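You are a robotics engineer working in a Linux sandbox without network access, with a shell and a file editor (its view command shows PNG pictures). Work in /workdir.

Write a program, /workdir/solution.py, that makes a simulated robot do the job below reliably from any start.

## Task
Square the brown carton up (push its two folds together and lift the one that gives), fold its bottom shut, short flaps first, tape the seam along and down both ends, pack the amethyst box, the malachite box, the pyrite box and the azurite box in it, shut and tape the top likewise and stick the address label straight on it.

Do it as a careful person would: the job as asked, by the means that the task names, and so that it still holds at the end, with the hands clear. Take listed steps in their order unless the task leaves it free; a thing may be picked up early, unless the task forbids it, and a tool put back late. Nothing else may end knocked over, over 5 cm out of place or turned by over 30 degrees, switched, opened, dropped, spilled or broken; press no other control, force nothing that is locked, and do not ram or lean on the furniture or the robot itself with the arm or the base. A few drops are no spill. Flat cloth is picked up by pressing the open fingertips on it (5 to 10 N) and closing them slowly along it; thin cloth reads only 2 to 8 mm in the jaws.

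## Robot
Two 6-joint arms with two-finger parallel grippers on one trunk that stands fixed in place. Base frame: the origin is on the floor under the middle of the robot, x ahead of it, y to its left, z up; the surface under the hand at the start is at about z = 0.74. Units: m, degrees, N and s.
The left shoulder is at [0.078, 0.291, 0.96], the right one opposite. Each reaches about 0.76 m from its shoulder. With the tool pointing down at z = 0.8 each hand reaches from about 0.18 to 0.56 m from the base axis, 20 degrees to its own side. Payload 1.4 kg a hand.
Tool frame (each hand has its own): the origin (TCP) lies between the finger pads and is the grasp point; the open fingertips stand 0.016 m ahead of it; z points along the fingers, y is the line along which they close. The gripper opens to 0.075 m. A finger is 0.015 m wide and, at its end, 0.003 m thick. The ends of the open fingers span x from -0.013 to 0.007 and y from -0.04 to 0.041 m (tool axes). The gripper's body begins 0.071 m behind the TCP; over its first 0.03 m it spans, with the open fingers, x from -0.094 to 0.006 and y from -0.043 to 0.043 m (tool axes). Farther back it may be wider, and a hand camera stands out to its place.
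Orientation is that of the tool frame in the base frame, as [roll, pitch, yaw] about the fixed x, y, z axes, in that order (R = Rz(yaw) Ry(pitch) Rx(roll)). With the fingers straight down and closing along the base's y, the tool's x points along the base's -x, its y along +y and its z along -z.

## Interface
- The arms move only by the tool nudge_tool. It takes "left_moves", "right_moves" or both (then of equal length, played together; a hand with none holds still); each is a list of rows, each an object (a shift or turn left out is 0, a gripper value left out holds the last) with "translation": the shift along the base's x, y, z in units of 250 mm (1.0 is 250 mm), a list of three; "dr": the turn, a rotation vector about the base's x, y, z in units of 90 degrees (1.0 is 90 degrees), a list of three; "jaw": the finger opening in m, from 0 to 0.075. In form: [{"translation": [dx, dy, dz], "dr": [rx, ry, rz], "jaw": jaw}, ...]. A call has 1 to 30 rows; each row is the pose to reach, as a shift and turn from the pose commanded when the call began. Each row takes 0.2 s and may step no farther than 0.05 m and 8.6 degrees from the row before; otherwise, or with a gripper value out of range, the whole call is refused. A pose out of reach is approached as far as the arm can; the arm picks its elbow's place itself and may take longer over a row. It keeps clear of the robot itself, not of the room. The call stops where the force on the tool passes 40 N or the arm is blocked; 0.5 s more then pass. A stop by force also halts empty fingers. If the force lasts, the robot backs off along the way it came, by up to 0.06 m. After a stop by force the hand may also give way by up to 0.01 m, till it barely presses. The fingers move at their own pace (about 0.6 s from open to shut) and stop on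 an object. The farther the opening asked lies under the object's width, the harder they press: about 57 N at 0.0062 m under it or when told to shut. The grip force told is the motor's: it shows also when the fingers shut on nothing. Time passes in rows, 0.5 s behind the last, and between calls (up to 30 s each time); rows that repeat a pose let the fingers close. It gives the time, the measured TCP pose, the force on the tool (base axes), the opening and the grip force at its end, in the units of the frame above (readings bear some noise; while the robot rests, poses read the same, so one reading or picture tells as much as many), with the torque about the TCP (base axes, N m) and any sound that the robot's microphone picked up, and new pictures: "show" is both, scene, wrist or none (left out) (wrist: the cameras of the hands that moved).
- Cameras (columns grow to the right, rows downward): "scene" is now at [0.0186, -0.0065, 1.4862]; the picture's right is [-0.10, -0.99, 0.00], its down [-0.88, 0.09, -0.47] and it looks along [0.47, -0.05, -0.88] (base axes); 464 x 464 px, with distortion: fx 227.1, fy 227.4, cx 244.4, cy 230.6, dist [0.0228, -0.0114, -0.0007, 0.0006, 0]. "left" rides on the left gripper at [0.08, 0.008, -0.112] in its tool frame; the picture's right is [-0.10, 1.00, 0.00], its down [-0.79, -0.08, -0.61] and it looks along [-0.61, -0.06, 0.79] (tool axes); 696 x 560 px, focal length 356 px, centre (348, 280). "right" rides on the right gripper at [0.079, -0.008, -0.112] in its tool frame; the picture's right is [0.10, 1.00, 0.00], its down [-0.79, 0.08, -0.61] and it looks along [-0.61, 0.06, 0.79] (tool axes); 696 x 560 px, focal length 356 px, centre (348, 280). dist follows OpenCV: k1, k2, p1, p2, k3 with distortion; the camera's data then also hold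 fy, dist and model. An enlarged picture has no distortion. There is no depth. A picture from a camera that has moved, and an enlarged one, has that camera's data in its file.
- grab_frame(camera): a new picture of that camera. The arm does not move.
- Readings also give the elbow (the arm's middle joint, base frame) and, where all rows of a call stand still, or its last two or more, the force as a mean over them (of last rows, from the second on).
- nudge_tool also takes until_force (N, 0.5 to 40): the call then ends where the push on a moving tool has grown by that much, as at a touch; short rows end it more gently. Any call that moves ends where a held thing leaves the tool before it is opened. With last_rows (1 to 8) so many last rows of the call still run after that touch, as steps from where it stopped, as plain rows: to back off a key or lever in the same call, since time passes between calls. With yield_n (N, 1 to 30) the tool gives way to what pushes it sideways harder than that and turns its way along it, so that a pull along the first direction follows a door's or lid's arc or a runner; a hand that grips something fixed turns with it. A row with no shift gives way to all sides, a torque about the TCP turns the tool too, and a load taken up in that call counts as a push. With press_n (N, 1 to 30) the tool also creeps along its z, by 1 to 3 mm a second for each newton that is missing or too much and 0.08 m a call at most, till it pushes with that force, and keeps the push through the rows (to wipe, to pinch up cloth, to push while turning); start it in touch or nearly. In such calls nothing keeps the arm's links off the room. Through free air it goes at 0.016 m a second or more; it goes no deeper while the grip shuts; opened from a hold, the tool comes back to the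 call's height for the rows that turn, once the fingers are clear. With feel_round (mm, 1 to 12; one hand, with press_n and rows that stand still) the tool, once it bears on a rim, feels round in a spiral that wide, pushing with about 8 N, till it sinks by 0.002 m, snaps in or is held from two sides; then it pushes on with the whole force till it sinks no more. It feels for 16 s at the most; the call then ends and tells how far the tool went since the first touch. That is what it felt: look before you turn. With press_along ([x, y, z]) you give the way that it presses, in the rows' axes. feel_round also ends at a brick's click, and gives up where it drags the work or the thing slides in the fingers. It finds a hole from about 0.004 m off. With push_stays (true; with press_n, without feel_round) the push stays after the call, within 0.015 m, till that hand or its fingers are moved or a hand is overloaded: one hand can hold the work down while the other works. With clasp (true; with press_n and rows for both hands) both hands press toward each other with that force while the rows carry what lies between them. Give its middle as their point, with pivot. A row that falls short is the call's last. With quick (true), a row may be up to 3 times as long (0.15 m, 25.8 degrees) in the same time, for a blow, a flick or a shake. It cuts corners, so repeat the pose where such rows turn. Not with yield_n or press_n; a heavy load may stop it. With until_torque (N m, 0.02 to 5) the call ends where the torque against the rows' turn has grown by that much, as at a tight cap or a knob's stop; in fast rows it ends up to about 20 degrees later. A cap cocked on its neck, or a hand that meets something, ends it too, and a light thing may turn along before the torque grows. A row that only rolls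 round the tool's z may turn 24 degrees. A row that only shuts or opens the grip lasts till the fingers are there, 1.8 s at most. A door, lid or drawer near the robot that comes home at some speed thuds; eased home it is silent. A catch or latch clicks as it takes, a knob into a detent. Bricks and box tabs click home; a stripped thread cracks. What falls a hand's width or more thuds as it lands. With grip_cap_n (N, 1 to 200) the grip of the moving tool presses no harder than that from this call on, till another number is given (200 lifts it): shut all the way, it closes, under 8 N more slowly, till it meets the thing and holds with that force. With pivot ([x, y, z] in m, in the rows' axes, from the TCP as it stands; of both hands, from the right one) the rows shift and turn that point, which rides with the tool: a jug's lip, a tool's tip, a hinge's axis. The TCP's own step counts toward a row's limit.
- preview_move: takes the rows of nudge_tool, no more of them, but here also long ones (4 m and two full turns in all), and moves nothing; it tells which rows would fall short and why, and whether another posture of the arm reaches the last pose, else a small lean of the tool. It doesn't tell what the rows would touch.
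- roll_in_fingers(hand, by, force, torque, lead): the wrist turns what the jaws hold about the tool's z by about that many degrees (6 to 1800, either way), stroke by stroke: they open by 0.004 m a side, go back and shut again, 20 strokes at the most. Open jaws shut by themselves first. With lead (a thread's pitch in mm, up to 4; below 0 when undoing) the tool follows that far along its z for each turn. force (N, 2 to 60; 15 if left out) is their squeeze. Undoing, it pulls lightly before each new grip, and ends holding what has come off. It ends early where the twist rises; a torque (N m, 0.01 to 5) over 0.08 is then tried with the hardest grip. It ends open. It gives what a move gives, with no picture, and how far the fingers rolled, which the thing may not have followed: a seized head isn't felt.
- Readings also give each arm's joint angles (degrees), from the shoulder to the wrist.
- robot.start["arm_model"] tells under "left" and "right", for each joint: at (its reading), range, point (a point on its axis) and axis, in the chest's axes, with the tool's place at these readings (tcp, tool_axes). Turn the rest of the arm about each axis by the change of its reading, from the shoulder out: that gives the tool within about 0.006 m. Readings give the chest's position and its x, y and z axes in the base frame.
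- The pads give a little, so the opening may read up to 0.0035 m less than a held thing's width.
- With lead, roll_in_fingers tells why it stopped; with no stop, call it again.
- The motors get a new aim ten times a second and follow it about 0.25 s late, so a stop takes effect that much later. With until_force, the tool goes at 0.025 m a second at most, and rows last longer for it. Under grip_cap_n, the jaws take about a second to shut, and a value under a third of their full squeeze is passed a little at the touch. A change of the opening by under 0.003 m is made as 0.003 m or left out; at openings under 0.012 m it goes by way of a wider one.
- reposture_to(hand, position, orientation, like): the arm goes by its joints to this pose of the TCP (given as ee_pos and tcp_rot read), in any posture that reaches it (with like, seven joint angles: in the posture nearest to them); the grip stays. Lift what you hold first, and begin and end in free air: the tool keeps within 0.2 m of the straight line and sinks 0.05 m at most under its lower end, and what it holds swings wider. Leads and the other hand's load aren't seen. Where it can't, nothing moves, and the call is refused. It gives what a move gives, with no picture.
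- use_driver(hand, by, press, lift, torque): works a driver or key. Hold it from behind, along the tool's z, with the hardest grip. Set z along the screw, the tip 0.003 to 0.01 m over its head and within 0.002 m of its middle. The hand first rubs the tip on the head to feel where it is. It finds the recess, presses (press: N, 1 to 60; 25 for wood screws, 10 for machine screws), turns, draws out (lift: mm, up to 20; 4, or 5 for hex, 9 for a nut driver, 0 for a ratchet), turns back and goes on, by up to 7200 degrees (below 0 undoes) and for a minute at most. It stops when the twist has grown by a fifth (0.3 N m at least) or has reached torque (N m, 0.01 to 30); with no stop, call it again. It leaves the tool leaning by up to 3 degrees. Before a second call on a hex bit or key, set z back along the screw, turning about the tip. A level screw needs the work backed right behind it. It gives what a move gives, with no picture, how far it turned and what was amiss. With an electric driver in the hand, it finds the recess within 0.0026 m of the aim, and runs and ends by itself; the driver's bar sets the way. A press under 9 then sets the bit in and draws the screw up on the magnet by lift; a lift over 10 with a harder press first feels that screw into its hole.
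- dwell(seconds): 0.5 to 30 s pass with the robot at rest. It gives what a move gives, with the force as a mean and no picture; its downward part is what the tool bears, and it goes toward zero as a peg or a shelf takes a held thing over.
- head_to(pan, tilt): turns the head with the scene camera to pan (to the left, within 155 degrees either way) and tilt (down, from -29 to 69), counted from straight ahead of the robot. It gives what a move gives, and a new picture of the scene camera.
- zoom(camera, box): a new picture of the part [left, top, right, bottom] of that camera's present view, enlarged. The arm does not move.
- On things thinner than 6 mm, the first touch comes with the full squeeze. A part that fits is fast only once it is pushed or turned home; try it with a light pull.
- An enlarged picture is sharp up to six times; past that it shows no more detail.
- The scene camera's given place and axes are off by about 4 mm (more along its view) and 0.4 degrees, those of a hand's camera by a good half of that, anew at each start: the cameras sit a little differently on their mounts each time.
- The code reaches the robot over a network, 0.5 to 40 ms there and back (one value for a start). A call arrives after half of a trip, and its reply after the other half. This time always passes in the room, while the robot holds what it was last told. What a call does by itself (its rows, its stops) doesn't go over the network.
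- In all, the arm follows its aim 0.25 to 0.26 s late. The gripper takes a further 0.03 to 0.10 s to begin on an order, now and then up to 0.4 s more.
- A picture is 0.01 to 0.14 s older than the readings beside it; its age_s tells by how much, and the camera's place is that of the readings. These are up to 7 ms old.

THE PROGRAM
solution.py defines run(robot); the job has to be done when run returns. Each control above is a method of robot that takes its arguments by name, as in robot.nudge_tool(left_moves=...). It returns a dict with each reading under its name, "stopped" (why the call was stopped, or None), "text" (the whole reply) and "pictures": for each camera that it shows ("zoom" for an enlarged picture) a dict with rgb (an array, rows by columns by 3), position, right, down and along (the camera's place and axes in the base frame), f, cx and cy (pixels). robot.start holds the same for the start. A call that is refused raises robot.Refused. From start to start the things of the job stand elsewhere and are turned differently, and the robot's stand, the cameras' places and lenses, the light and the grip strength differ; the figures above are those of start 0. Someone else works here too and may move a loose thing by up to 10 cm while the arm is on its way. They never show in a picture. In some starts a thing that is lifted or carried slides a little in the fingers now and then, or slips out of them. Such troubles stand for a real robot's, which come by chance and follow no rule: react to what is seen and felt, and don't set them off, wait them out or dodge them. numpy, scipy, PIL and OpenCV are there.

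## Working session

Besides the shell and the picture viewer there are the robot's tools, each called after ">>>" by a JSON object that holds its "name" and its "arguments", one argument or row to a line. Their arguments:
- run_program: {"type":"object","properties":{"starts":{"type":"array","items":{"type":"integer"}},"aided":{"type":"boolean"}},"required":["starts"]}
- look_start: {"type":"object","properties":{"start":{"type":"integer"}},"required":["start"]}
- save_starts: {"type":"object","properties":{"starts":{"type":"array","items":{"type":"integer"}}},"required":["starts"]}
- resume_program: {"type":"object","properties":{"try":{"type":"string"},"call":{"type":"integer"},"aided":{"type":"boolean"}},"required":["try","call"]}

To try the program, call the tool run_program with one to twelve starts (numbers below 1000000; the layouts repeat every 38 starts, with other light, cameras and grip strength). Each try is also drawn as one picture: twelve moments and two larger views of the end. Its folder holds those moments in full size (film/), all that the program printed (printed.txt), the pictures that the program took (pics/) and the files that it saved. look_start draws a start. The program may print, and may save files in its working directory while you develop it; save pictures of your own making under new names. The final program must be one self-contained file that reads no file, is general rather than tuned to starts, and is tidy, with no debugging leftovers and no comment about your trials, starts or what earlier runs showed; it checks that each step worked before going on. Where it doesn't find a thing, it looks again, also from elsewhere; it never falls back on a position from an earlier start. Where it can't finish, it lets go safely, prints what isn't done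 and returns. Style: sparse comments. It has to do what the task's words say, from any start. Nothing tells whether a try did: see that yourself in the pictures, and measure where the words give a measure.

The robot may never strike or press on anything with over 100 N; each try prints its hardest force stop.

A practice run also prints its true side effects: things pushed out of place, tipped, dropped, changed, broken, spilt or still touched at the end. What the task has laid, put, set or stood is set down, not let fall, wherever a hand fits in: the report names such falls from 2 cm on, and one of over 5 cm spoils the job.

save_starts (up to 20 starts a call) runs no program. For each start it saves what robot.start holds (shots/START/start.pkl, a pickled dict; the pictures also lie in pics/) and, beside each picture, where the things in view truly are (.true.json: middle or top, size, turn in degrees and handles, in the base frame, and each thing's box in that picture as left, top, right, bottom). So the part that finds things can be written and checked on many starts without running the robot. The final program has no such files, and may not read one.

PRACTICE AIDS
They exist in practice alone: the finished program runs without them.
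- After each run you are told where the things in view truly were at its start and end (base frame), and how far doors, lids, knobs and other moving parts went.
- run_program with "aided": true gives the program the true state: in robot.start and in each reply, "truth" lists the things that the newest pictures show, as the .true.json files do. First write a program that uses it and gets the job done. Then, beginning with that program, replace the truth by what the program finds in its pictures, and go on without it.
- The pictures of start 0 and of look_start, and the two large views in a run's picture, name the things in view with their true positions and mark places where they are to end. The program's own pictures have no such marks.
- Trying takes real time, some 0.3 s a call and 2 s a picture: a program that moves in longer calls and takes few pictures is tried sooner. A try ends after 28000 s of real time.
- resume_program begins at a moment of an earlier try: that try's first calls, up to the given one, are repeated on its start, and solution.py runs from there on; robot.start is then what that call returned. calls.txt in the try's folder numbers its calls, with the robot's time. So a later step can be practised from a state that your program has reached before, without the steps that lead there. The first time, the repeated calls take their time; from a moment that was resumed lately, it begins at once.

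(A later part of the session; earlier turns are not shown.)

```bash
cd /workdir && cat src/c_things.py src/d_eye.py
```

```text
# ------------------------------------------------------------------ things

LENGTH, WIDTH, WALL, FLAP, CARD = 0.213, 0.143, 0.096, 0.07, 0.004
BOX = vec(0.062, 0.046, 0.034)
LABEL, LABEL_Z = vec(0.114, 0.076, 0.001), 0.815
GUN_Z = 0.769
ROLL, ROLLER, HANDLE = vec(0.037, 0.0075, 0), vec(0.142, -0.051, 0), vec(-0.093, -0.017, 0)
ROLLER_RADIUS = 0.0115
NEAR, RIGHT, FAR, LEFT = range(4)
UNFOLDED, TUCKED, AJAR, SHUT = (0, 0, 0, 0), (0, 98, 0, 98), (45, 98, 45, 98), (90, 90, 90, 90)


@dataclass(frozen=True, eq=False)
class Thing:
    """Something that lies on the table; parts() are cuboids about its middle, x along its yaw."""
    centre: np.ndarray
    yaw: float

    @property
    def ahead(self):
        return heading(self.yaw)

    @property
    def right(self):
        return heading(self.yaw - 90)

    def place(self, local):
        return self.centre + np.asarray(local) @ rot(UP, self.yaw).T

    def blocks(self):
        return [(self.place(c), half, rot(UP, self.yaw) @ R) for c, half, R in self.bulk()]

    def bulk(self):
        return self.parts()

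    def marks(self):
        return []

    def differs(self, other, shift, turn):
        return apart(self.centre, other.centre) > shift or abs(wrap(self.yaw - other.yaw)) > turn


def rectangle(x, y, z):
    corners = [vec(x, y, z), vec(-x, y, z), vec(-x, -y, z), vec(x, -y, z)]
    return list(zip(corners, corners[1:] + corners[:1]))


def circle(centre, radius):
    points = [centre + heading(a) * radius for a in range(0, 361, 15)]
    return list(zip(points, points[1:]))


class Box(Thing):
    def parts(self):
        return [block(UP * (TABLE + BOX[2] / 2), BOX, 0)]

    def marks(self):
        return rectangle(0.026, 0.0145, TABLE + BOX[2])


class Label(Thing):
    """The label on its feeder; it overhangs at its back end."""

    def parts(self):
        return [block(UP * LABEL_Z, LABEL, 0)]

    def bulk(self):
        return self.parts() + [block((0.026, 0, TABLE + 0.0375), (0.118, 0.12, 0.075), 0)]


class Gun(Thing):
    def parts(self):
        return [block(HANDLE + UP * GUN_Z, (0.12, 0.022, 0.026), 0)]

    def marks(self):
        return circle(ROLL + UP * 0.794, 0.055) + circle(ROLL + UP * 0.795, 0.036)

    def bulk(self):
        roll = [block(ROLL + UP * GUN_Z, (0.112, 0.047, 0.058), a) for a in (0, 45, 90, 135)]
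        return self.parts() + roll + [block((0.125, -0.025, GUN_Z), (0.08, 0.08, 0.058), 0)]


@dataclass(frozen=True, eq=False)
class Carton(Thing):
    """Flat or lying, its open ends point along its yaw; standing, its long walls face that way.

    turned: its bottom is the far or lower end. skew: how far it is out of square. flaps: the angles of the upper ones.
    """
    stance: str = 'flat'
    turned: bool = False
    skew: float = 0.0
    flaps: tuple = UNFOLDED

    @property
    def hinge(self):
        return {'bottom up': 0.907, 'upright': 0.839}[self.stance]

    @property
    def is_open(self):
        return self.stance == 'upright' and self.flaps == UNFOLDED

    @property
    def middle(self):
        return level(self.centre, TABLE + (CARD + WIDTH * cos(self.skew)) / 2 if self.stance == 'lying' else self.hinge - 0.0485)

    def at(self, right=0.0, ahead=0.0, up=0.0):
        """A point counted from the middle between the hinges of the upper long flaps."""
        return self.place((ahead, -right, self.hinge + up))

    def parts(self):
        if self.stance == 'flat':
            return [block(UP * (TABLE + 0.0055), (WALL + 2 * FLAP, 0.353, 0.011), 0)]
        axis, across = (EX, -UP) if self.stance == 'lying' else (UP, EX)
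        across = (across * cos(self.skew) + EY * sin(self.skew)) * WIDTH / 2
        corners = [UP * self.middle[2] + across * a + EY * b * LENGTH / 2 for a, b in ((-1, 1), (-1, -1), (1, -1), (1, 1))]
        return tube(corners, axis, self.flaps, SHUT if self.stance == 'upright' else UNFOLDED)

    def marks(self):
        if self.stance != 'flat':
            return []
        y, z = -0.035 if self.turned else 0.035, TABLE + 0.011
        return [(vec(x * 0.05, y + d, z), vec(x * 0.114, y + d, z)) for x in (1, -1) for d in (0.003, -0.003)]

    def bulk(self):
        corners = np.array([c + R @ (half * s) for c, half, R in self.parts() for s in CORNERS])
        low, high = corners.min(axis=0), corners.max(axis=0)
        return [block((low + high) / 2, high - low, 0)]


CORNERS = np.array(list(itertools.product((1.0, -1.0), repeat=3)))


def tube(corners, axis, upper, lower):
    """The four walls between these corners, each followed by its two flaps at the given angles."""
    parts = []
    for k in range(4):
        p, q = corners[k], corners[(k + 1) % 4]
        along, middle, half = unit(q - p), (p + q) / 2, np.linalg.norm(q - p) / 2
        inward = np.cross(axis, along)
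        inward = inward * np.sign(inward @ (np.mean(corners, axis=0) - middle))
        reach = 0.0485 if k % 2 == 0 else 0.0445
        parts.append((middle, vec(half, CARD / 2, WALL / 2), np.column_stack([along, inward, axis])))
        for out, angle in ((axis, upper[k]), (-axis, lower[k])):
            way = out * cos(angle) + inward * sin(angle)
            parts.append((middle + out * reach + way * FLAP / 2, vec(half - 0.003, CARD / 2, FLAP / 2),
                          np.column_stack([along, np.cross(way, along), way])))
    return parts


# ------------------------------------------------------------------ vision

SAG = 0.012


class Picture:
    """An undistorted picture; shade holds balls (middles, radii) that may hide things in it."""

    def __init__(self, data, shade=None):
        self.eye = vec(*data['position'])
        self.axes = np.array([data['right'], data['down'], data['along']], float)
        self.f, self.cx, self.cy = data['f'], data['cx'], data['cy']
        self.rgb = data['rgb'].astype(np.float32)
        self.shade = shade
        self.slopes = {}
        log = np.log(cv2.GaussianBlur(self.rgb, (0, 0), 0.8) + 4)
        red, yellow, light = log[..., 0] - log[..., 1], log[..., 1] - log[..., 2], log[..., 1]
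        wood = (red > 0.04) & (red < 0.4) & (yellow > 0.17) & (yellow < 0.62) & (light > 3.8)
        wood = wood if wood.mean() > 0.02 else light > 0
        # Wood and card set the white balance: grey things come out at 0, 0.
        self.red = red - np.median(red[wood]) + 0.19
        self.yellow = yellow - np.median(yellow[wood]) + 0.35
        self.light = light - np.median(light[wood])

    def pixel(self, P):
        d = (np.asarray(P) - self.eye) @ self.axes.T
        z = np.maximum(d[..., 2], 1e-3)
        return np.stack([self.cx + self.f * d[..., 0] / z, self.cy + self.f * d[..., 1] / z], axis=-1)

    def point(self, pixels, z):
        pixels = np.asarray(pixels, float)
        u, v = (pixels[..., 0] - self.cx) / self.f, (pixels[..., 1] - self.cy) / self.f
        ray = np.stack([u, v, np.ones_like(u)], axis=-1) @ self.axes
        return self.eye + ray * ((z - self.eye[2]) / np.minimum(ray[..., 2], -1e-3))[..., None]

    def scale(self, P):
        return self.f / max((np.asarray(P) - self.eye) @ self.axes[2], 0.05)

    def sample(self, image, P):
        uv = self.pixel(P).astype(np.float32)
        flat = uv.reshape(-1, uv.shape[-2], 2)
        out = np.concatenate([cv2.remap(image, flat[i:i + 30000], None, cv2.INTER_LINEAR) for i in range(0, len(flat), 30000)])
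        return out.reshape(uv.shape[:-1] + image.shape[2:])

    def shows(self, P, parts=()):
        """Which points are inside the picture and hidden neither by the arms nor by these cuboids."""
        uv = self.pixel(P)
        seen = (uv > 3).all(axis=1) & (uv < np.array(self.rgb.shape[1::-1]) - 4).all(axis=1)
        sight = self.eye - P
        if self.shade is not None:
            middles, radii = self.shade
            d = middles[None] - P[:, None]
            t = np.clip(np.einsum('nmk,nk->nm', d, sight) / (sight ** 2).sum(axis=1)[:, None], 0, 1)
            seen &= (np.linalg.norm(d - t[..., None] * sight[:, None], axis=2) > radii).all(axis=1)
        for centre, half, R in parts:
            start, way, half = (P - centre) @ R, sight @ R + 1e-12, np.maximum(half - 0.0004, 1e-5)
            t0, t1 = (-half - start) / way, (half - start) / way
            seen &= np.maximum(np.minimum(t0, t1).max(axis=1), 0) >= np.maximum(t0, t1).min(axis=1)
        return seen

    def edges(self, blur):
        """The colour structure tensor, scaled so that a step of any width reads as its height."""
        blur = round(max(blur, 0.7) * 2) / 2
        if blur not in self.slopes:
            tones = np.dstack([self.light, 0.8 * self.yellow, 2.5 * (self.red - 0.45 * self.yellow)]).astype(np.float32)
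            tones = cv2.GaussianBlur(tones, (0, 0), blur) * np.float32(2.5 * np.hypot(blur, 1.1))
            gy, gx = np.gradient(tones, axis=(0, 1))
            self.slopes[blur] = np.dstack([(gx * gx).sum(axis=2), (gx * gy).sum(axis=2), (gy * gy).sum(axis=2)])
        return self.slopes[blur]

    def mask(self, colour):
        r, y, light = self.red, self.yellow, self.light
        return {'amethyst': lambda: (y < -0.16) & (r > 0.06),
                'azurite': lambda: (y < -0.2) & (r < -0.08) & (r < -0.25 * y - 0.16),
                'malachite': lambda: (r < -0.18) & (y > 0.06),
                'pyrite': lambda: (y > 0.52) & (r > -0.1) & (r < 0.3 * y),
                'red': lambda: (r > 0.5) & (y < 0.4 * r),
                'white': lambda: (np.hypot(r, y) < 0.15) & (light > -0.15)}[colour]()


def blobs(mask, least):
    contours = cv2.findContours(mask.astype(np.uint8), cv2.RETR_EXTERNAL, cv2.CHAIN_APPROX_NONE)[0]
    return [c[:, 0] for c in contours if len(c) >= least]


def footprint(pic, outline, z):
    """Middle, yaw, length and width of the least rectangle round an outline that lies at this height."""
    (x, y), (a, b), yaw = cv2.minAreaRect(pic.point(outline, z)[:, :2].astype(np.float32) * 1000)
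    return vec(x, y, 0) / 1000, wrap(yaw + 90 * (b > a), 180), max(a, b) / 1000, min(a, b) / 1000


def cuboid_edges(centre, half, R):
    corners = centre + (CORNERS * half) @ R.T
    return [(corners[i], corners[j]) for i, j in itertools.combinations(range(8), 2)
            if np.abs(CORNERS[i] - CORNERS[j]).sum() == 2 and np.linalg.norm(corners[i] - corners[j]) > 0.006]


def dots(lines, pitch):
    """Points along the lines, and the direction at each."""
    points, ways = [], []
    for p, q in lines:
        n = max(1, round(np.linalg.norm(q - p) / pitch))
        points.append(p + np.outer((np.arange(n) + 0.5) / n, q - p))
        ways.append(np.tile(unit(q - p), (n, 1)))
    return np.vstack(points), np.vstack(ways)


def outline(pic, thing, pitch, chosen=slice(None)):
    """Dots on those edges of a thing that the picture can show, in the thing's own axes."""
    parts = thing.parts()
    points, ways = dots([e for part in parts[chosen] for e in cuboid_edges(*part)] + thing.marks(), pitch)
    seen = pic.shows(thing.place(points), [(thing.place(c), half, rot(UP, thing.yaw) @ R) for c, half, R in parts])
    return points[seen], ways[seen]


def evidence(pic, P, ways, blur, shifts):
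    """For each shift, how well (0 to 1) the picture has edges along the ways at the points."""
    along = pic.pixel(P + ways * 0.002) - pic.pixel(P)
    tx, ty = (along / np.linalg.norm(along, axis=1, keepdims=True)).T
    J = pic.sample(pic.edges(blur * pic.scale(P.mean(axis=0))), P[None] + shifts[:, None])
    across = J[..., 0] * ty * ty - 2 * J[..., 1] * tx * ty + J[..., 2] * tx * tx
    step = np.sqrt(np.maximum(across - 2 * (J[..., 0] + J[..., 2] - across), 0))
    return (step / (step + 0.1)).mean(axis=1)


def fit(pic, thing, reach=0.012, swing=6.0, rise=0.0):
    """Shifts and turns a thing till its edges match the picture; gives it with its score."""
    size = max(np.linalg.norm(half[:2]) for _, half, _ in thing.bulk())
    score = 0.0
    for step in (size / 30, size / 80, size / 250):
        points, ways = outline(pic, thing, size / 12)
        if len(points) < 12:
            return thing, 0.0
        turn = np.degrees(step / size) * 1.3
        line, lift, yaws = (np.arange(-np.ceil(a / b), np.ceil(a / b) + 0.5) * b
                            for a, b in ((reach, step), (rise, step * 2), (swing, turn)))
        shifts = np.stack(np.meshgrid(line, line, lift), axis=-1).reshape(-1, 3)
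        scores = np.array([evidence(pic, thing.centre + points @ rot(UP, thing.yaw + a).T,
                                    ways @ rot(UP, thing.yaw + a).T, step * 0.7, shifts) for a in yaws])
        i, j = np.unravel_index(scores.argmax(), scores.shape)
        thing, score = replace(thing, centre=thing.centre + shifts[j], yaw=thing.yaw + yaws[i]), scores[i, j]
        reach, swing, rise = step * 1.2, turn * 1.2, rise and step * 2
    return thing, score


def best_fit(tries, least):
    thing, score = max(tries, key=lambda t: t[1], default=(None, 0))
    return thing if score >= least else None


def on_table(P):
    return 0.12 < P[0] < 0.8 and -0.8 < P[1] < 0.62


def find_table_edge(pic, behind):
    """How far ahead the table begins: the first change of tone all across, coming from `behind`."""
    xs, ys = np.arange(behind, 0.15, -0.003), np.linspace(-0.24, 0.3, 45)
    tones, steps = np.dstack([pic.light, pic.yellow, 2 * pic.red]).astype(np.float32), []
    for slope in (-0.02, 0, 0.02):
        tone = pic.sample(tones, np.stack(np.broadcast_arrays(xs[:, None] + ys * slope, ys, TABLE), axis=-1))
        change = [np.median(part, axis=1) for part in np.split(tone[4:] - tone[:-4], 3, axis=1)]
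        steps.append(np.linalg.norm(change, axis=2).min(axis=0))
    return next((x - 0.01 for x, step in zip(xs, np.max(steps, axis=0)) if step > 0.12), xs[-1])


def find_flat(pics):
    """The flat carton, by the two dark slots between its upper flaps."""
    tries = []
    for pic in pics:
        size = int(0.011 * pic.scale((0.4, -0.15, TABLE))) | 1
        dark = cv2.morphologyEx(pic.light, cv2.MORPH_BLACKHAT, np.ones((size, size), np.uint8))
        for slot in blobs((dark > 0.3) & (pic.yellow > 0.15), 30):
            middle, yaw, length, width = footprint(pic, slot, TABLE + 0.011)
            if 0.04 < length < 0.085 and width < 0.012 and on_table(middle):
                for end, turned in itertools.product((1, -1), (False, True)):
                    centre = middle - rot(UP, yaw) @ vec(0.082 * end, -0.035 if turned else 0.035, 0)
                    tries.append(fit(pic, Carton(centre, yaw, 'flat', turned), 0.012, 4))
    return best_fit(tries, 0.4)


def shows_box(pic, name, box, blocks=()):
    """Whether the lid has its colour there, as far as it can be seen."""
    lid = box.place(dots(rectangle(0.028, 0.019, TABLE + BOX[2]), 0.008)[0])
    seen = lid[pic.shows(lid, blocks)]
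    return len(seen) <= 8 or pic.sample(cv2.dilate(pic.mask(name).astype(np.float32), np.ones((7, 7))), seen).mean() > 0.6


def find_box(pics, name):
    tries = []
    for pic in pics:
        lid = cv2.morphologyEx(pic.mask(name).astype(np.uint8), cv2.MORPH_CLOSE, np.ones((5, 5), np.uint8))
        for blob in blobs(lid, 60):
            middle, yaw, length, width = footprint(pic, blob, TABLE + BOX[2] - 0.004)
            if 0.045 < length < 0.095 and 0.03 < width < 0.075 and on_table(middle):
                tries += [(pic, fit(pic, Box(middle, yaw + a), 0.009, 14)) for a in ((0, 90) if length < width * 1.15 else (0,))]
    return best_fit([(box, score * (1 if shows_box(pic, name, box) else 0.75)) for pic, (box, score) in tries], 0.45)


def find_label(pics, z=LABEL_Z):
    tries = []
    for pic in pics:
        size = int(0.018 * pic.scale((0.55, 0.15, LABEL_Z))) | 1
        kernel = cv2.getStructuringElement(cv2.MORPH_ELLIPSE, (size, size))
        paper = np.zeros(pic.light.shape, np.uint8)
        cv2.fillPoly(paper, blobs(pic.mask('white'), 60), 1)
        for blob in blobs(cv2.morphologyEx(paper, cv2.MORPH_OPEN, kernel), 60):
            middle, yaw, length, width = footprint(pic, blob, z)
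            if abs(length - LABEL[0]) < 0.02 and abs(width - LABEL[1]) < 0.03 and on_table(middle):
                tries.append(fit(pic, Label(level(middle, z - LABEL_Z), yaw), 0.012, 6))
    return best_fit(tries, 0.5)


def find_gun(pics):
    """The tape gun, by its red hub and its red handle."""
    handle = dots(rectangle(0.05, 0.005, GUN_Z + 0.008), 0.01)[0] + HANDLE
    tries = []
    for pic in pics:
        red = cv2.morphologyEx(pic.mask('red').astype(np.float32), cv2.MORPH_OPEN, np.ones((7, 7), np.uint8))
        for blob in blobs(red, 60):
            hub, _, length, width = footprint(pic, blob, 0.795)
            if 0.055 < width and length < 0.09 and on_table(hub):
                guns = [Gun(hub - rot(UP, yaw) @ ROLL, yaw) for yaw in range(-180, 180, 2)]
                covers = [pic.sample(red, gun.place(handle)).mean() for gun in guns]
                if max(covers) > 0.7:
                    tries.append(fit(pic, guns[np.argmax(covers)], 0.006, 7))
    return best_fit(tries, 0.3)


def find_tip(pic, P, R):
    """The tip of the dark, closed fingers that are thought to end at P."""
    size = int(0.003 * pic.scale(P)) | 1
    grey = (pic.light < -0.1) & (np.abs(pic.yellow) < 0.19) & (np.abs(pic.red) < 0.12)
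    dark = cv2.morphologyEx(grey.astype(np.uint8), cv2.MORPH_OPEN, np.ones((size, size), np.uint8))
    way = unit(pic.pixel(P + R[:, 2] * 0.01) - pic.pixel(P))
    fingers = max(blobs(dark, 60), default=None,
                  key=lambda blob: cv2.pointPolygonTest(blob, tuple(pic.pixel(P - R[:, 2] * 0.06).astype(np.float32)), True))
    if fingers is None:
        return None
    fingers = fingers[np.linalg.norm(fingers - pic.pixel(P), axis=1) < 0.04 * pic.scale(P)]
    end = fingers[fingers @ way > np.max(fingers @ way, initial=-1e9) - 0.003 * pic.scale(P)]
    seen = pic.point(end.mean(axis=0), P[2] - SAG) if len(end) else None
    return seen if seen is not None and apart(seen, P) < 0.03 else None


def find_roller(pic, P):
    """The black end of the gun's roller, which is thought to be at P."""
    size = int(0.004 * pic.scale(P)) | 1
    black = (pic.light < -0.8) & (np.abs(pic.yellow) < 0.22) & (np.abs(pic.red) < 0.2)
    black = cv2.morphologyEx(black.astype(np.uint8), cv2.MORPH_OPEN, np.ones((size, size), np.uint8))
    spots = [pic.point(cv2.minEnclosingCircle(blob)[0], P[2]) for blob in blobs(black, 12)
             if cv2.minEnclosingCircle(blob)[1] < 0.018 * pic.scale(P)]
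    seen = min(spots, key=lambda spot: apart(spot, P), default=None)
    return seen if seen is not None and apart(seen, P) < 0.06 else None


def roughness(pic, grain):
    """High (up to 1) on the corrugated edges of card."""
    fine = np.abs(pic.light - cv2.GaussianBlur(pic.light, (0, 0), grain))
    return cv2.GaussianBlur(fine / (fine + 0.15), (0, 0), 0.8 * grain)


def flap_stands(pic, carton, k):
    """Whether the corrugated edge of an upper flap shows where it would if that stood up."""
    rough, scores = roughness(pic, 2), []
    for angle in range(-12, 22 if k in (NEAR, FAR) else 40, 2):
        middle, half, R = replace(carton, flaps=(angle,) * 4).parts()[3 * k + 1]
        rim = carton.place(middle + R[:, 2] * half[2] + np.outer(np.linspace(-0.9, 0.9, 21), R[:, 0] * half[0]))
        scores.append(np.median(pic.sample(rough, rim)))
    print('   rim', k, round(float(max(scores)), 2))
    return max(scores) > 0.38


def lies_inside(pic, carton, name):
    """Whether the box's colour shows over the floor of the open carton."""
    grid = np.stack(np.meshgrid(np.arange(-0.068, 0.069, 0.003), np.arange(-0.1, 0.101, 0.003), TABLE + 0.042), axis=-1)
    floor = replace(carton, centre=level(carton.centre)).place(grid.reshape(-1, 3))
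    return pic.sample(pic.mask(name).astype(np.float32), floor[pic.shows(floor)]).sum() > 12


def held_label_twist(pic, P, yaw):
    """How far the label that is held at P is turned from this yaw, by its edge in the fingers; None if there is none."""
    paper = cv2.morphologyEx(pic.mask('white').astype(np.uint8), cv2.MORPH_OPEN, np.ones((3, 3), np.uint8))
    for blob in sorted(blobs(paper, 100), key=cv2.contourArea, reverse=True):
        x, y, _ = ((pic.point(blob, P[2] - SAG) - P) @ rot(UP, yaw)).T
        a, b = np.argmax(y - 2 * x), np.argmax(-y - 2 * x)
        print('   blob', mm((x.mean(), y.mean(), np.ptp(x), np.ptp(y))), mm((x[a], y[a], x[b], y[b])))
        if apart((x.mean(), y.mean()), (0.03, 0)) < 0.06 and min(np.ptp(x), np.ptp(y)) > 0.025:
            whole = abs(y[a] - y[b] - LABEL[1]) < 0.015 and abs(x[a] + x[b] + 0.03) < 0.06
            return np.degrees(np.arctan2(x[b] - x[a], y[a] - y[b])) * whole
    return None


def fit_rim(pic, carton):
    """Shifts and turns the open carton till the corrugated edges of its flaps match a close picture."""
    rough = roughness(pic, 3)
    points = dots(rectangle(WIDTH / 2, LENGTH / 2, carton.hinge + FLAP - 0.002), 0.008)[0]
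    points = points[pic.shows(carton.place(points))]
    if len(points) < 25:
        return carton, 0.0
    for step, count in ((0.003, 7), (0.001, 3)):
        line, yaws = np.arange(-count, count + 1) * step, carton.yaw + np.arange(-4, 5) * step * 600
        shifts = np.stack(np.meshgrid(line, line, np.arange(-3, 4) * step * 1.5), axis=-1).reshape(-1, 3)
        scores = np.array([pic.sample(rough, carton.centre + points @ rot(UP, a).T + shifts[:, None]).mean(axis=1) for a in yaws])
        i, j = np.unravel_index(scores.argmax(), scores.shape)
        carton = replace(carton, centre=carton.centre + shifts[j], yaw=yaws[i])
    return carton, scores[i, j]


def seam_is_taped(pic, carton, places):
    """Whether the seam is more orange than the card beside it at all these places."""
    def tone(right, lines):
        return np.median(pic.sample(pic.red + pic.yellow, np.array([carton.at(right, ahead, 0.002) for ahead in lines])))
    print('   seam', *[round(float(tone(right, np.linspace(-0.012, 0.012, 8)) - tone(right, (-0.05, -0.04, 0.04, 0.05))), 2) for right in places])
    return all(tone(right, np.linspace(-0.012, 0.012, 8)) > tone(right, (-0.05, -0.04, 0.04, 0.05)) + 0.12 for right in places)


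def wall_is_taped(pic, carton):
    """Whether the tape runs well down the right end wall, from where the picture shows its upper edge."""
    depths, lines = np.arange(-0.03, 0.1, 0.002), np.arange(-0.06, 0.061, 0.004)
    wall = np.array([[carton.at(LENGTH / 2 + 0.002, ahead, -depth) for ahead in lines] for depth in depths])
    tone, light = pic.sample(pic.red + pic.yellow, wall), pic.sample(pic.light, wall)
    middle = max(range(9, 22), key=lambda i: tone[15:45, i - 5:i + 6].sum())
    beside = [middle - 9, middle - 8, middle + 8, middle + 9]
    edge = 2 + np.abs(light[3:29, beside] - light[1:27, beside]).sum(axis=1).argmax()
    taped = np.median(tone[:, middle - 3:middle + 4], axis=1) > np.median(tone[edge + 4:edge + 25, beside]) + 0.15
    print('   wall', round(lines[middle], 3), round(depths[edge], 3), ''.join('#' if t else '.' for t in taped[edge:]))
    run = max(re.finditer('1+|$', ''.join(map(str, taped.astype(int)))), key=lambda found: len(found[0]))
    return run.start() <= edge + 9 and run.end() > max(edge, run.start()) + 20


def fit_carton(pic, guess, wide):
    ranges = ((0.004, 3), (0.025, 12), (0.11, 45))[:2 + wide]
    carton, score = max((fit(pic, guess, reach, swing) for reach, swing in ranges), key=lambda t: t[1])
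    if guess.stance != 'upright' and guess.flaps[NEAR] < 30:
        for skews, reach, swing in ((np.arange(-24, 25, 8), 0.008, 8), (np.arange(-3, 4, 3), 0.003, 2)):
            carton, score = max((fit(pic, replace(carton, skew=carton.skew + a), reach, swing) for a in skews), key=lambda t: t[1])
    return replace(carton, yaw=wrap(carton.yaw, 180)), score
```

```bash
cd /workdir && cat src/e_job.py src/h_boxes.py
```

```text
# --------------------------------------------------------------------- job

BOXES = ('amethyst', 'malachite', 'pyrite', 'azurite')
HEAD = (-10, 58)


class Job:
    """What is known of the things, and the ways to look at them."""

    def __init__(self, robot):
        self.robot, self.bot = robot, Bot(robot)
        self.camera = self.carton = self.label = self.gun = self.gun_home = self.gun_grip = self.spot = None
        self.boxes, self.packed, self.held_box = {}, [], None
        self.others, self.label_state, self.label_side, self.label_flip = [], 'on its feeder', 0, 1
        self.table_from = 0.0
        self.attempt = 0

    def blocks(self, *but):
        things = [self.carton, self.label, self.gun, *self.boxes.values()]
        return [k for thing in things if thing is not None and thing not in but for k in thing.blocks()]

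    def travel(self, goal, *but, pace=0.04):
        self.bot.travel(goal, self.blocks(*but), pace)

    def park(self, *hands):
        self.travel({h: (*links(h, PARK)[4:], None) for h in hands or HANDS})

    def turn_head(self, pan, tilt):
        self.camera = Picture(self.bot.note(self.robot.head_to(pan=pan, tilt=tilt))['pictures']['scene'])

    def shade(self):
        middles, radii = [], []
        for h in HANDS:
            pose = self.bot.read(h)
            shoulder, elbow = links(h, joints(h, *pose)[0])[:2]
            hand = self.bot.balls(h, pose)
            middles += [hand[0], np.linspace(shoulder, elbow, 7), np.linspace(elbow, hand[0][-7], 4)]
            radii += [hand[1] + 0.005, np.full(7, 0.062), np.linspace(0.075, 0.045, 4)]
        return np.vstack(middles), np.concatenate(radii)

    def look(self, P, span):
        """An enlarged picture by the head's camera of so many metres round a point."""
        half = int(np.clip(self.camera.scale(P) * span / 2, 39, 230))
        u, v = (int(np.clip(c, half, 464 - half)) for c in self.camera.pixel(P))
        reply = self.bot.note(self.robot.zoom(camera='scene', box=[u - half, v - half, u + half, v + half]))
        return Picture(reply['pictures']['zoom'], self.shade())

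    def look_from(self, hand):
        data = dict(self.bot.note(self.robot.grab_frame(camera=hand))['pictures'][hand])
        data['position'] = vec(*data['position']) - self.bot.offset[hand]
        fingers = np.vstack([hand_balls(self.bot.width(hand))[7:], *self.bot.load[hand]])
        p, R = self.bot.read(hand)
        return Picture(data, (p - self.bot.offset[hand] + fingers[:, :3] @ R.T, fingers[:, 3]))

    def views(self):
        """Pictures of the table by the head's camera, then with the head turned, then by the hands' of what is hidden from it."""
        yield [self.look((x, y, TABLE), 0.6) for x, y in ((0.46, 0.22), (0.45, -0.15), (0.47, -0.5))]
        pics = []
        for pan in (15, -35):
            self.turn_head(pan, 52)
            pics += [self.look((x, y, TABLE), 0.6) for x, y in ((0.3, 0.35), (0.6, 0.2), (0.6, -0.3), (0.3, -0.3))]
        self.turn_head(*HEAD)
        yield pics
        if self.spot is not None:
            behind = self.carton.centre + vec(0.15, 0.05, 0), self.carton.centre + vec(0.15, -0.1, 0), self.label.centre + vec(0.13, 0.03, 0)
            inside = [stow_pose(self.bot, PACKING_GRIPS[0], self.carton, 1, *OVER_CARTON)] if self.carton.is_open else []
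            for goal in inside + [self.vantage(level(P, 0.77)) for P in behind]:
                self.travel(goal)
                pics = [self.look_from(hand) for hand in goal]
                self.park(*goal)
                yield pics

    def vantage(self, P):
        """The goal from which a hand's camera has the best view of a place."""
        blocks, rated = self.blocks() + [TABLE_TOP], []
        for hand, yaw, lean, side, far in itertools.product(HANDS, range(-120, 121, 20), (-15, 0, 15), (-40, -20, 0, 20, 40), (0.27, 0.33)):
            R = down(yaw, lean, side)
            eye = P - R @ vec(-0.61, 0, 0.79) * far
            pose = self.bot.pose(hand, eye, R, 0.075, vec(0.08, 0, -0.112))
            safe = min(room(hand, pose), 1000 * gap(*self.bot.balls(hand, pose), blocks) - 25, 6)
            rated.append((safe + 100 * min(0.02, gap(np.linspace(P, eye, 12)[1:], 0, blocks)) + 10 * (eye[2] - P[2]) / far, {hand: pose}))
        return max(rated, key=lambda r: r[0])[1]

    def search(self, finders, may_miss=()):
        """Runs each finder on the views till it has its thing."""
        found = {}
        for pics in self.views():
            found.update({name: finder(pics) for name, finder in finders.items() if found.get(name) is None})
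            missing = [name for name, thing in found.items() if thing is None and name not in may_miss]
            if not missing:
                return found
        raise Trouble('not found: ' + ', '.join(missing))

    def find(self, name, finder, last, span):
        """Looks for a thing where it was, then with the arms out of the way, then all over the table."""
        thing = finder([self.look(level(last.centre, 0.77), span)])
        if thing is None:
            self.park()
            thing = finder([self.look(level(last.centre, 0.77), span + 0.2)]) or self.search({name: finder})[name]
        return thing

    def see_carton(self, *others, **state):
        """Finds the carton as it should be, or else as one of the other guesses; gives the picture."""
        guess = replace(self.carton, **state)
        pic = self.look(level(guess.centre, 0.85), 0.42)
        carton, score = fit_carton(pic, guess, False)
        if score < (0.5 if others else 0.4):
            wide = self.look(level(guess.centre, 0.85), 0.56)
            other, better = max((fit_carton(wide, each, True) for each in (guess, *others)), key=lambda t: t[1])
            if better > score + 0.03 * (other.stance == carton.stance and not carton.differs(other, 0.01, 5)):
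                pic, carton, score = wide, other, better
        if score < 0.33:
            raise Trouble('the carton is not as expected')
        self.carton, self.others = carton, []
        return pic

    def expect(self, carton, *others):
        self.carton, self.others = carton, [self.carton, *others]

    def recognise(self):
        """Finds the carton after a step that may have gone otherwise."""
        if self.carton.flaps[NEAR] > 0 and self.carton.stance != 'lying':
            self.others += [replace(self.carton, flaps=flaps) for flaps in (AJAR, SHUT) if flaps != self.carton.flaps]
        self.see_carton(*self.others)

    def boxes_stay(self):
        """Whether the boxes on the table still lie where they did, as far as they can be seen."""
        if not self.boxes:
            return True
        pic = self.look(level(np.mean([box.centre for box in self.boxes.values()], axis=0), 0.77), 0.6)
        return all(shows_box(pic, name, box, self.carton.blocks() + self.label.blocks()) for name, box in self.boxes.items())

    def look_round(self):
        """With the arms out of the way, finds all that lies on the table, and which boxes are in the open carton."""
        self.park()
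        is_open = self.carton is not None and self.carton.is_open
        pic = self.see_carton() if is_open else None
        may_miss = self.packed + [name for name in BOXES if is_open and lies_inside(pic, self.carton, name)]
        finders = {name: functools.partial(find_box, name=name) for name in BOXES if is_open or name not in self.packed}
        found = self.search({**finders, 'tape gun': find_gun, **({'label': find_label} if self.label_state == 'on its feeder' else {})}, may_miss)
        self.boxes = {name: found[name] for name in finders
                      if found[name] is not None and not (is_open and distance(found[name].centre, self.carton) < 0)}
        self.packed = [name for name in BOXES if name not in self.boxes]
        self.gun, self.label = found['tape gun'], found.get('label', self.label)
        if self.carton is None:
            self.carton = self.search({'carton': find_flat})['carton']
        if self.carton.stance == 'flat':
            self.carton = self.find('carton', find_flat, self.carton, 0.6)

    def hover(self, goal, height):
        """Brings the hands over a goal that depends on the carton, and looks till both agree."""
        for _ in range(3):
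            before = self.carton
            self.travel({h: raised(pose, height) for h, pose in goal().items()})
            self.bot.settle(*goal())
            self.see_carton()
            if not before.differs(self.carton, 0.02, 10):
                return
        raise Trouble('the carton does not stay put')


def survey(job):
    job.bot.travel({h: (*links(h, PARK)[4:], None) for h in HANDS}, [block((0.55, 0, TABLE), (0.7, 1.4, 0.2), 0)])
    job.turn_head(*HEAD)
    job.look_round()
    job.gun_home, job.label_side = job.gun, -1 if job.carton.turned else 1
    nearest = min(thing.centre[0] for thing in (job.carton, *job.boxes.values()))
    job.table_from = find_table_edge(job.look((0.28, 0.03, TABLE), 0.65), min(nearest - 0.01, 0.38))
    job.spot = work_spot(job)


def calibrate(job):
    """Shows the fingertips to the head's camera, which tells how its view lies to each arm's readings."""
    bot, offsets = job.bot, {h: [] for h in HANDS}
    for x, y in ((0.0, 0.05), (0.03, 0.09), (-0.02, 0.07), (0.04, 0.04)):
        job.travel({h: bot.pose(h, job.spot + vec(x, y * s - 0.03, 0.815), down(0, 0, -35 * s), 0) for h, s in SIDE.items()})
        bot.settle(*HANDS)
        pic = job.look((bot.point('left') + bot.point('right')) / 2, 0.3)
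        for h in HANDS:
            seen = find_tip(pic, bot.point(h), bot.read(h)[1])
            if seen is not None:
                offsets[h].append(level(bot.point(h) - seen))
        if all(len(found) >= 2 for found in offsets.values()):
            break
    if not all(offsets.values()):
        raise Trouble('the fingertips are not to be seen')
    bot.offset = {h: bot.offset[h] + np.median(found, axis=0) for h, found in offsets.items()}


def distance(P, thing):
    return gap(level(P, TABLE + 0.006)[None], 0, [(c, half + UP, R) for c, half, R in thing.blocks()])


def work_spot(job):
    """Where the carton can stand and turn, within reach of both arms and with few boxes in the way."""
    def cost(P):
        return (sum(distance(P, box) < 0.15 for box in job.boxes.values()) + 5 * abs(P[0] - 0.37) + 2 * abs(P[1] + 0.07)
                + 100 * max(0, apart(P, (0.06, 0.3)) - 0.52) + 300 * max(0, job.table_from + 0.085 - P[0])
                + 300 * max(0, 0.16 - distance(P, job.label)) + 100 * max(0, 0.15 - distance(P, job.gun)))
    return min((vec(x, y, 0) for x in np.arange(0.34, 0.475, 0.01) for y in np.arange(-0.17, 0.005, 0.01)), key=cost)


# ------------------------------------------------------------------- boxes

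GRIP_AT = vec(-0.006, 0, 0.008)
BOX_TOP = TABLE + BOX[2]
PACKING_YAW = 30


@dataclass(frozen=True)
class Grip:
    """A way to take a box; turn is counted from fingers that close across its width."""
    hand: str
    turn: float
    lean: float
    side: float = 0.0
    depth: float = 0.006

    @property
    def span(self):
        return BOX[1] if self.turn % 180 == 0 else BOX[0]

    @property
    def jaw(self):
        return min(self.span + 0.024, 0.075)

    def pose(self, bot, box, back=0.0, jaw=None, force=None):
        R = down(box.yaw + self.turn, self.lean, self.side)
        return bot.pose(self.hand, box.place(UP * (BOX_TOP - self.depth)) - unit(R[:, 2] - UP) * back, R, jaw, GRIP_AT, force)

    def margin(self, bot, box, blocks):
        """Above 0 where the hand can reach the box so and keeps clear of the blocks."""
        goals = [{self.hand: self.pose(bot, box, back, self.jaw)} for back in (0, 0.055)]
        reach = least_room(*goals)
        return reach - 100 if reach < 0 else min(reach - 5, 1000 * gap(*bot.sweep(*goals), blocks) - 6)

    def merit(self, bot, box, blocks):
        return min(self.margin(bot, box, blocks), 4) - abs(self.lean) / 15 - abs(self.side) / 4 - (self.hand == 'right') - (self.span > 0.05)


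PACKING_GRIPS = [Grip('left', turn, lean) for turn in (0, 180) for lean in (0, 8, -8)]
OTHER_GRIPS = [Grip(hand, turn, lean, side, 0.014 - abs(side) / 5000) for hand in HANDS for turn in (0, 180, 90, -90)
               for lean in (0, 15, -15, 30, -30, 42) for side in (0, 10, -10, 20, -20)]


def come_over_box(job, name, grips):
    """Brings open fingers over a box; gives the grip, and the box as that hand's camera sees it."""
    bot = job.bot
    for _ in range(4):
        box = job.boxes[name]
        grip = max(grips, key=lambda g: g.merit(bot, box, job.blocks(box)))
        if grip.margin(bot, box, job.blocks(box)) < -12:
            raise Trouble(f'the {name} box cannot be reached')
        job.park(*(h for h in HANDS if h != grip.hand))
        job.travel({grip.hand: grip.pose(bot, box, 0.049 + grip.depth, grip.jaw)})
        bot.settle(grip.hand)
        pic = job.look_from(grip.hand)
        seen, score = fit(pic, box, 0.022, 12, 0.012)
        if score > 0.55 and shows_box(pic, name, seen):
            return grip, seen
        found = find_box([pic], name)
        if found is None or not box.differs(found, 0.01, 8):
            job.look_round()
            found = job.boxes.get(name)
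        if found is None:
            raise Trouble(f'the {name} box is gone from the table')
        job.boxes[name] = replace(found, yaw=box.yaw + wrap(found.yaw - box.yaw, 180))
    raise Trouble(f'the {name} box does not stay put')


def take_box(job, name, grips):
    """Lifts a box; gives the grip."""
    bot = job.bot
    grip, seen = come_over_box(job, name, grips)
    hand = grip.hand
    for _ in range(3):
        bot.go({hand: grip.pose(bot, seen, 0.022 + grip.depth)})
        bot.settle(hand)
        closer, score = fit(job.look_from(hand), seen, 0.013, 5, 0.008)
        print('   take', name, grip, mm(seen.centre - job.boxes[name].centre), round(score, 2), mm(closer.centre - seen.centre))
        seen = closer if score > 0.5 else seen
        bot.go({hand: grip.pose(bot, seen, 0.017 + grip.depth)}, {hand: grip.pose(bot, seen)}, step=0.01)
        bot.settle(hand)
        if bot.lag(hand)[2] < 0.008:
            break
    else:
        raise Trouble(f'the fingers do not get round the {name} box')
    if abs(bot.grip(hand, 0, rows=7, grip_cap_n=14) - grip.span) > 0.007:
        raise Trouble(f'the {name} box is not in the fingers')
    R = grip.pose(bot, seen)[1]
    corners = np.array([(x, y, grip.depth - z) for x in (-0.02, 0.02) for y in (-0.011, 0.011) for z in (0.019, 0.009)])
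    bot.load[hand] = (np.column_stack([corners @ rot(UP, seen.yaw).T @ R + GRIP_AT, np.full(8, 0.014)]),)
    del job.boxes[name]
    job.held_box = seen, grip
    bot.go({hand: grip.pose(bot, seen, 0.055)}, step=0.012)
    return grip


def check_held(job, grip):
    if abs(job.bot.width(grip.hand) - grip.span) > 0.007:
        job.bot.load[grip.hand] = ()
        raise Trouble('a box slipped from the fingers')


def plan_move(job, name, balls):
    """A place for a box where it is out of the way and easy to take, and a grip that brings it there."""
    bot, box = job.bot, job.boxes[name]
    near, crowded = job.blocks(box), job.blocks(box) + room_for_work(job)
    pic = job.look((0.4, 0.2, TABLE), 0.7)
    plain = cv2.blur(((np.abs(pic.light) < 0.55) & (np.abs(pic.yellow - 0.35) < 0.2)).astype(np.float32), (3, 3))
    patch = np.array([(x, y, TABLE) for x in np.linspace(-0.04, 0.04, 7) for y in np.linspace(-0.04, 0.04, 7)])

    def cost(trial):
        nearest = min(distance(trial.centre, other) for other in (job.label, job.gun, *job.boxes.values()) if other is not box)
        if trial.centre[0] < job.table_from + 0.05 or nearest < 0.055 or distance(trial.centre, job.carton) < 0.04:
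            return np.inf
        seen = trial.place(patch)[pic.shows(trial.place(patch), job.blocks())]
        return (apart(trial.centre, (0.36, 0.2)) + 2 * max(0, 0.085 - nearest) + in_the_way(job, trial, balls, crowded, 0.008)
                + (1 - pic.sample(plain, seen).mean() if len(seen) > 20 else 0.2))
    places = [Box(vec(x, y, 0), yaw) for x in np.arange(0.22, 0.55, 0.025) for y in np.arange(-0.05, 0.43, 0.025) for yaw in (0, -45)]
    places = sorted(((cost(trial), trial) for trial in places), key=lambda rated: rated[0])
    plans = []
    for grip in sorted(OTHER_GRIPS, key=lambda g: -g.merit(bot, box, near))[:8]:
        fits = ((price, there) for price, trial in places if price < np.inf
                for there in (trial, replace(trial, yaw=trial.yaw + 180)) if grip.margin(bot, there, near) > 0)
        price, there = next(fits, (np.inf, None))
        plans.append((price - 0.05 * grip.merit(bot, box, near), there, grip))
    price, there, grip = min(plans, key=lambda plan: plan[0])
    if there is None:
        raise Trouble(f'there is no free place for the {name} box')
    return there, grip


def room_for_work(job):
    return Carton(job.spot, PACKING_YAW, 'upright').blocks()


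def in_the_way(job, box, balls, blocks, spare=0.0):
    return (gap(*balls, box.blocks()) < 0.012 + spare or distance(job.spot, box) < 0.145 + spare
            or max(grip.margin(job.bot, box, blocks) for grip in PACKING_GRIPS) < spare * 400)


def put_box(job, there, grip):
    bot, hand = job.bot, grip.hand
    job.travel({hand: grip.pose(bot, there, 0.055)}, pace=0.025)
    check_held(job, grip)
    bot.go({hand: grip.pose(bot, there, 0.012)}, {hand: grip.pose(bot, there, 0, force=-UP * 3)}, step=0.008)
    bot.load[hand] = ()
    bot.grip(hand, grip.jaw)
    bot.go({hand: grip.pose(bot, there, 0.06)}, step=0.015)


def clear_boxes(job, balls=(np.zeros((1, 3)), 0.0)):
    """Moves the boxes that lie in the way, or where they could not be taken for packing; tells whether there were any."""
    moved = False
    for name in sorted(job.boxes, key=lambda n: apart(job.boxes[n].centre, (0.06, 0.3))):
        if in_the_way(job, job.boxes[name], balls, job.label.blocks() + room_for_work(job)):
            job.park()
            there, grip = plan_move(job, name, balls)
            put_box(job, there, take_box(job, name, [grip]))
            job.boxes[name], moved = there, True
    if moved:
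        job.look_round()
    return moved


# Row, and how far to the right a box goes down and is let go: the second of a row slides up to the first.
# So all keep to the middle, where the short flaps don't reach.
SLOTS = ((-1, 0.022, 0.022), (-1, -0.046, -0.028), (1, 0.022, 0.022), (1, -0.046, -0.028))
OVER_CARTON = (-0.015, 0.012, 0.96)


def stow_pose(bot, grip, carton, row, right, outward, height):
    """The left hand with its camera outside the nearer long wall, leaning only as far as its reach asks."""
    P = carton.at(right, outward * row, height - carton.hinge)
    for side in range(0, 29, 2):
        pose = bot.pose('left', P, rot(carton.ahead, -side) @ down(carton.yaw - 90 * (1 + row), grip.lean), None, GRIP_AT)
        if room('left', pose) > 6:
            break
    return {'left': pose}


def stow(job, grip, row, first, last):
    bot = job.bot
    rest = BOX_TOP - grip.depth + 0.008

    def path(carton, *points):
        return [stow_pose(bot, grip, carton, row, *point) for point in points]

    def rise(carton, right):
        bot.go(*path(carton, (right, 0.037, 0.81), (right, 0.035, 0.85), (right / 2, 0.022, 0.895), OVER_CARTON), step=0.015)
    for _ in range(3):
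        job.travel(path(job.carton, OVER_CARTON)[0], pace=0.025)
        bot.settle('left')
        check_held(job, grip)
        seen, score = fit_rim(job.look_from('left'), job.carton)
        print('   stow', round(score, 2), mm(rot(UP, -seen.yaw) @ (seen.centre - job.carton.centre)), round(seen.yaw - job.carton.yaw))
        if score > 0.28:
            bot.go(*path(seen, (first / 2, 0.012, 0.925), (first, 0.022, 0.895), (first, 0.036, 0.855)), step=0.015)
            bot.settle('left')
            bot.go(*path(seen, (first, 0.038, 0.82), (first, 0.037, rest + 0.013)), step=0.008, hold=1)
            print('   at', mm(rot(UP, -seen.yaw) @ (bot.point('left', GRIP_AT) - seen.centre)))
            if bot.point('left', GRIP_AT)[2] - seen.centre[2] < rest + 0.026:
                break
            rise(seen, first)
        job.park('left')
        job.see_carton()
    else:
        raise Trouble('a box does not go into the carton')
    bot.go(*path(seen, (last, 0.036, rest + 0.013), (last, 0.036, rest - 0.003)), step=0.006)
    print('   at', mm(rot(UP, -seen.yaw) @ (bot.point('left', GRIP_AT) - seen.centre)))
    check_held(job, grip)
    bot.load['left'] = ()
    bot.grip('left', BOX[1] + 0.007, rows=5)
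    rise(seen, last)
    return job.look_from('left'), seen


def pack(job):
    straighten(job, PACKING_YAW)
    job.look_round()
    for _ in range(10):
        if not job.boxes:
            return
        margins = {name: max(grip.margin(job.bot, box, job.blocks(box)) for grip in PACKING_GRIPS) for name, box in job.boxes.items()}
        name = max(margins, key=margins.get)
        if margins[name] < -3 and clear_boxes(job):
            continue
        close = stow(job, take_box(job, name, PACKING_GRIPS), *SLOTS[len(job.packed)])
        print('   in', inside(job.bot))
        if lies_inside(*close, name):
            job.packed.append(name)
        job.look_round()
    raise Trouble('a box does not stay in the carton')
```

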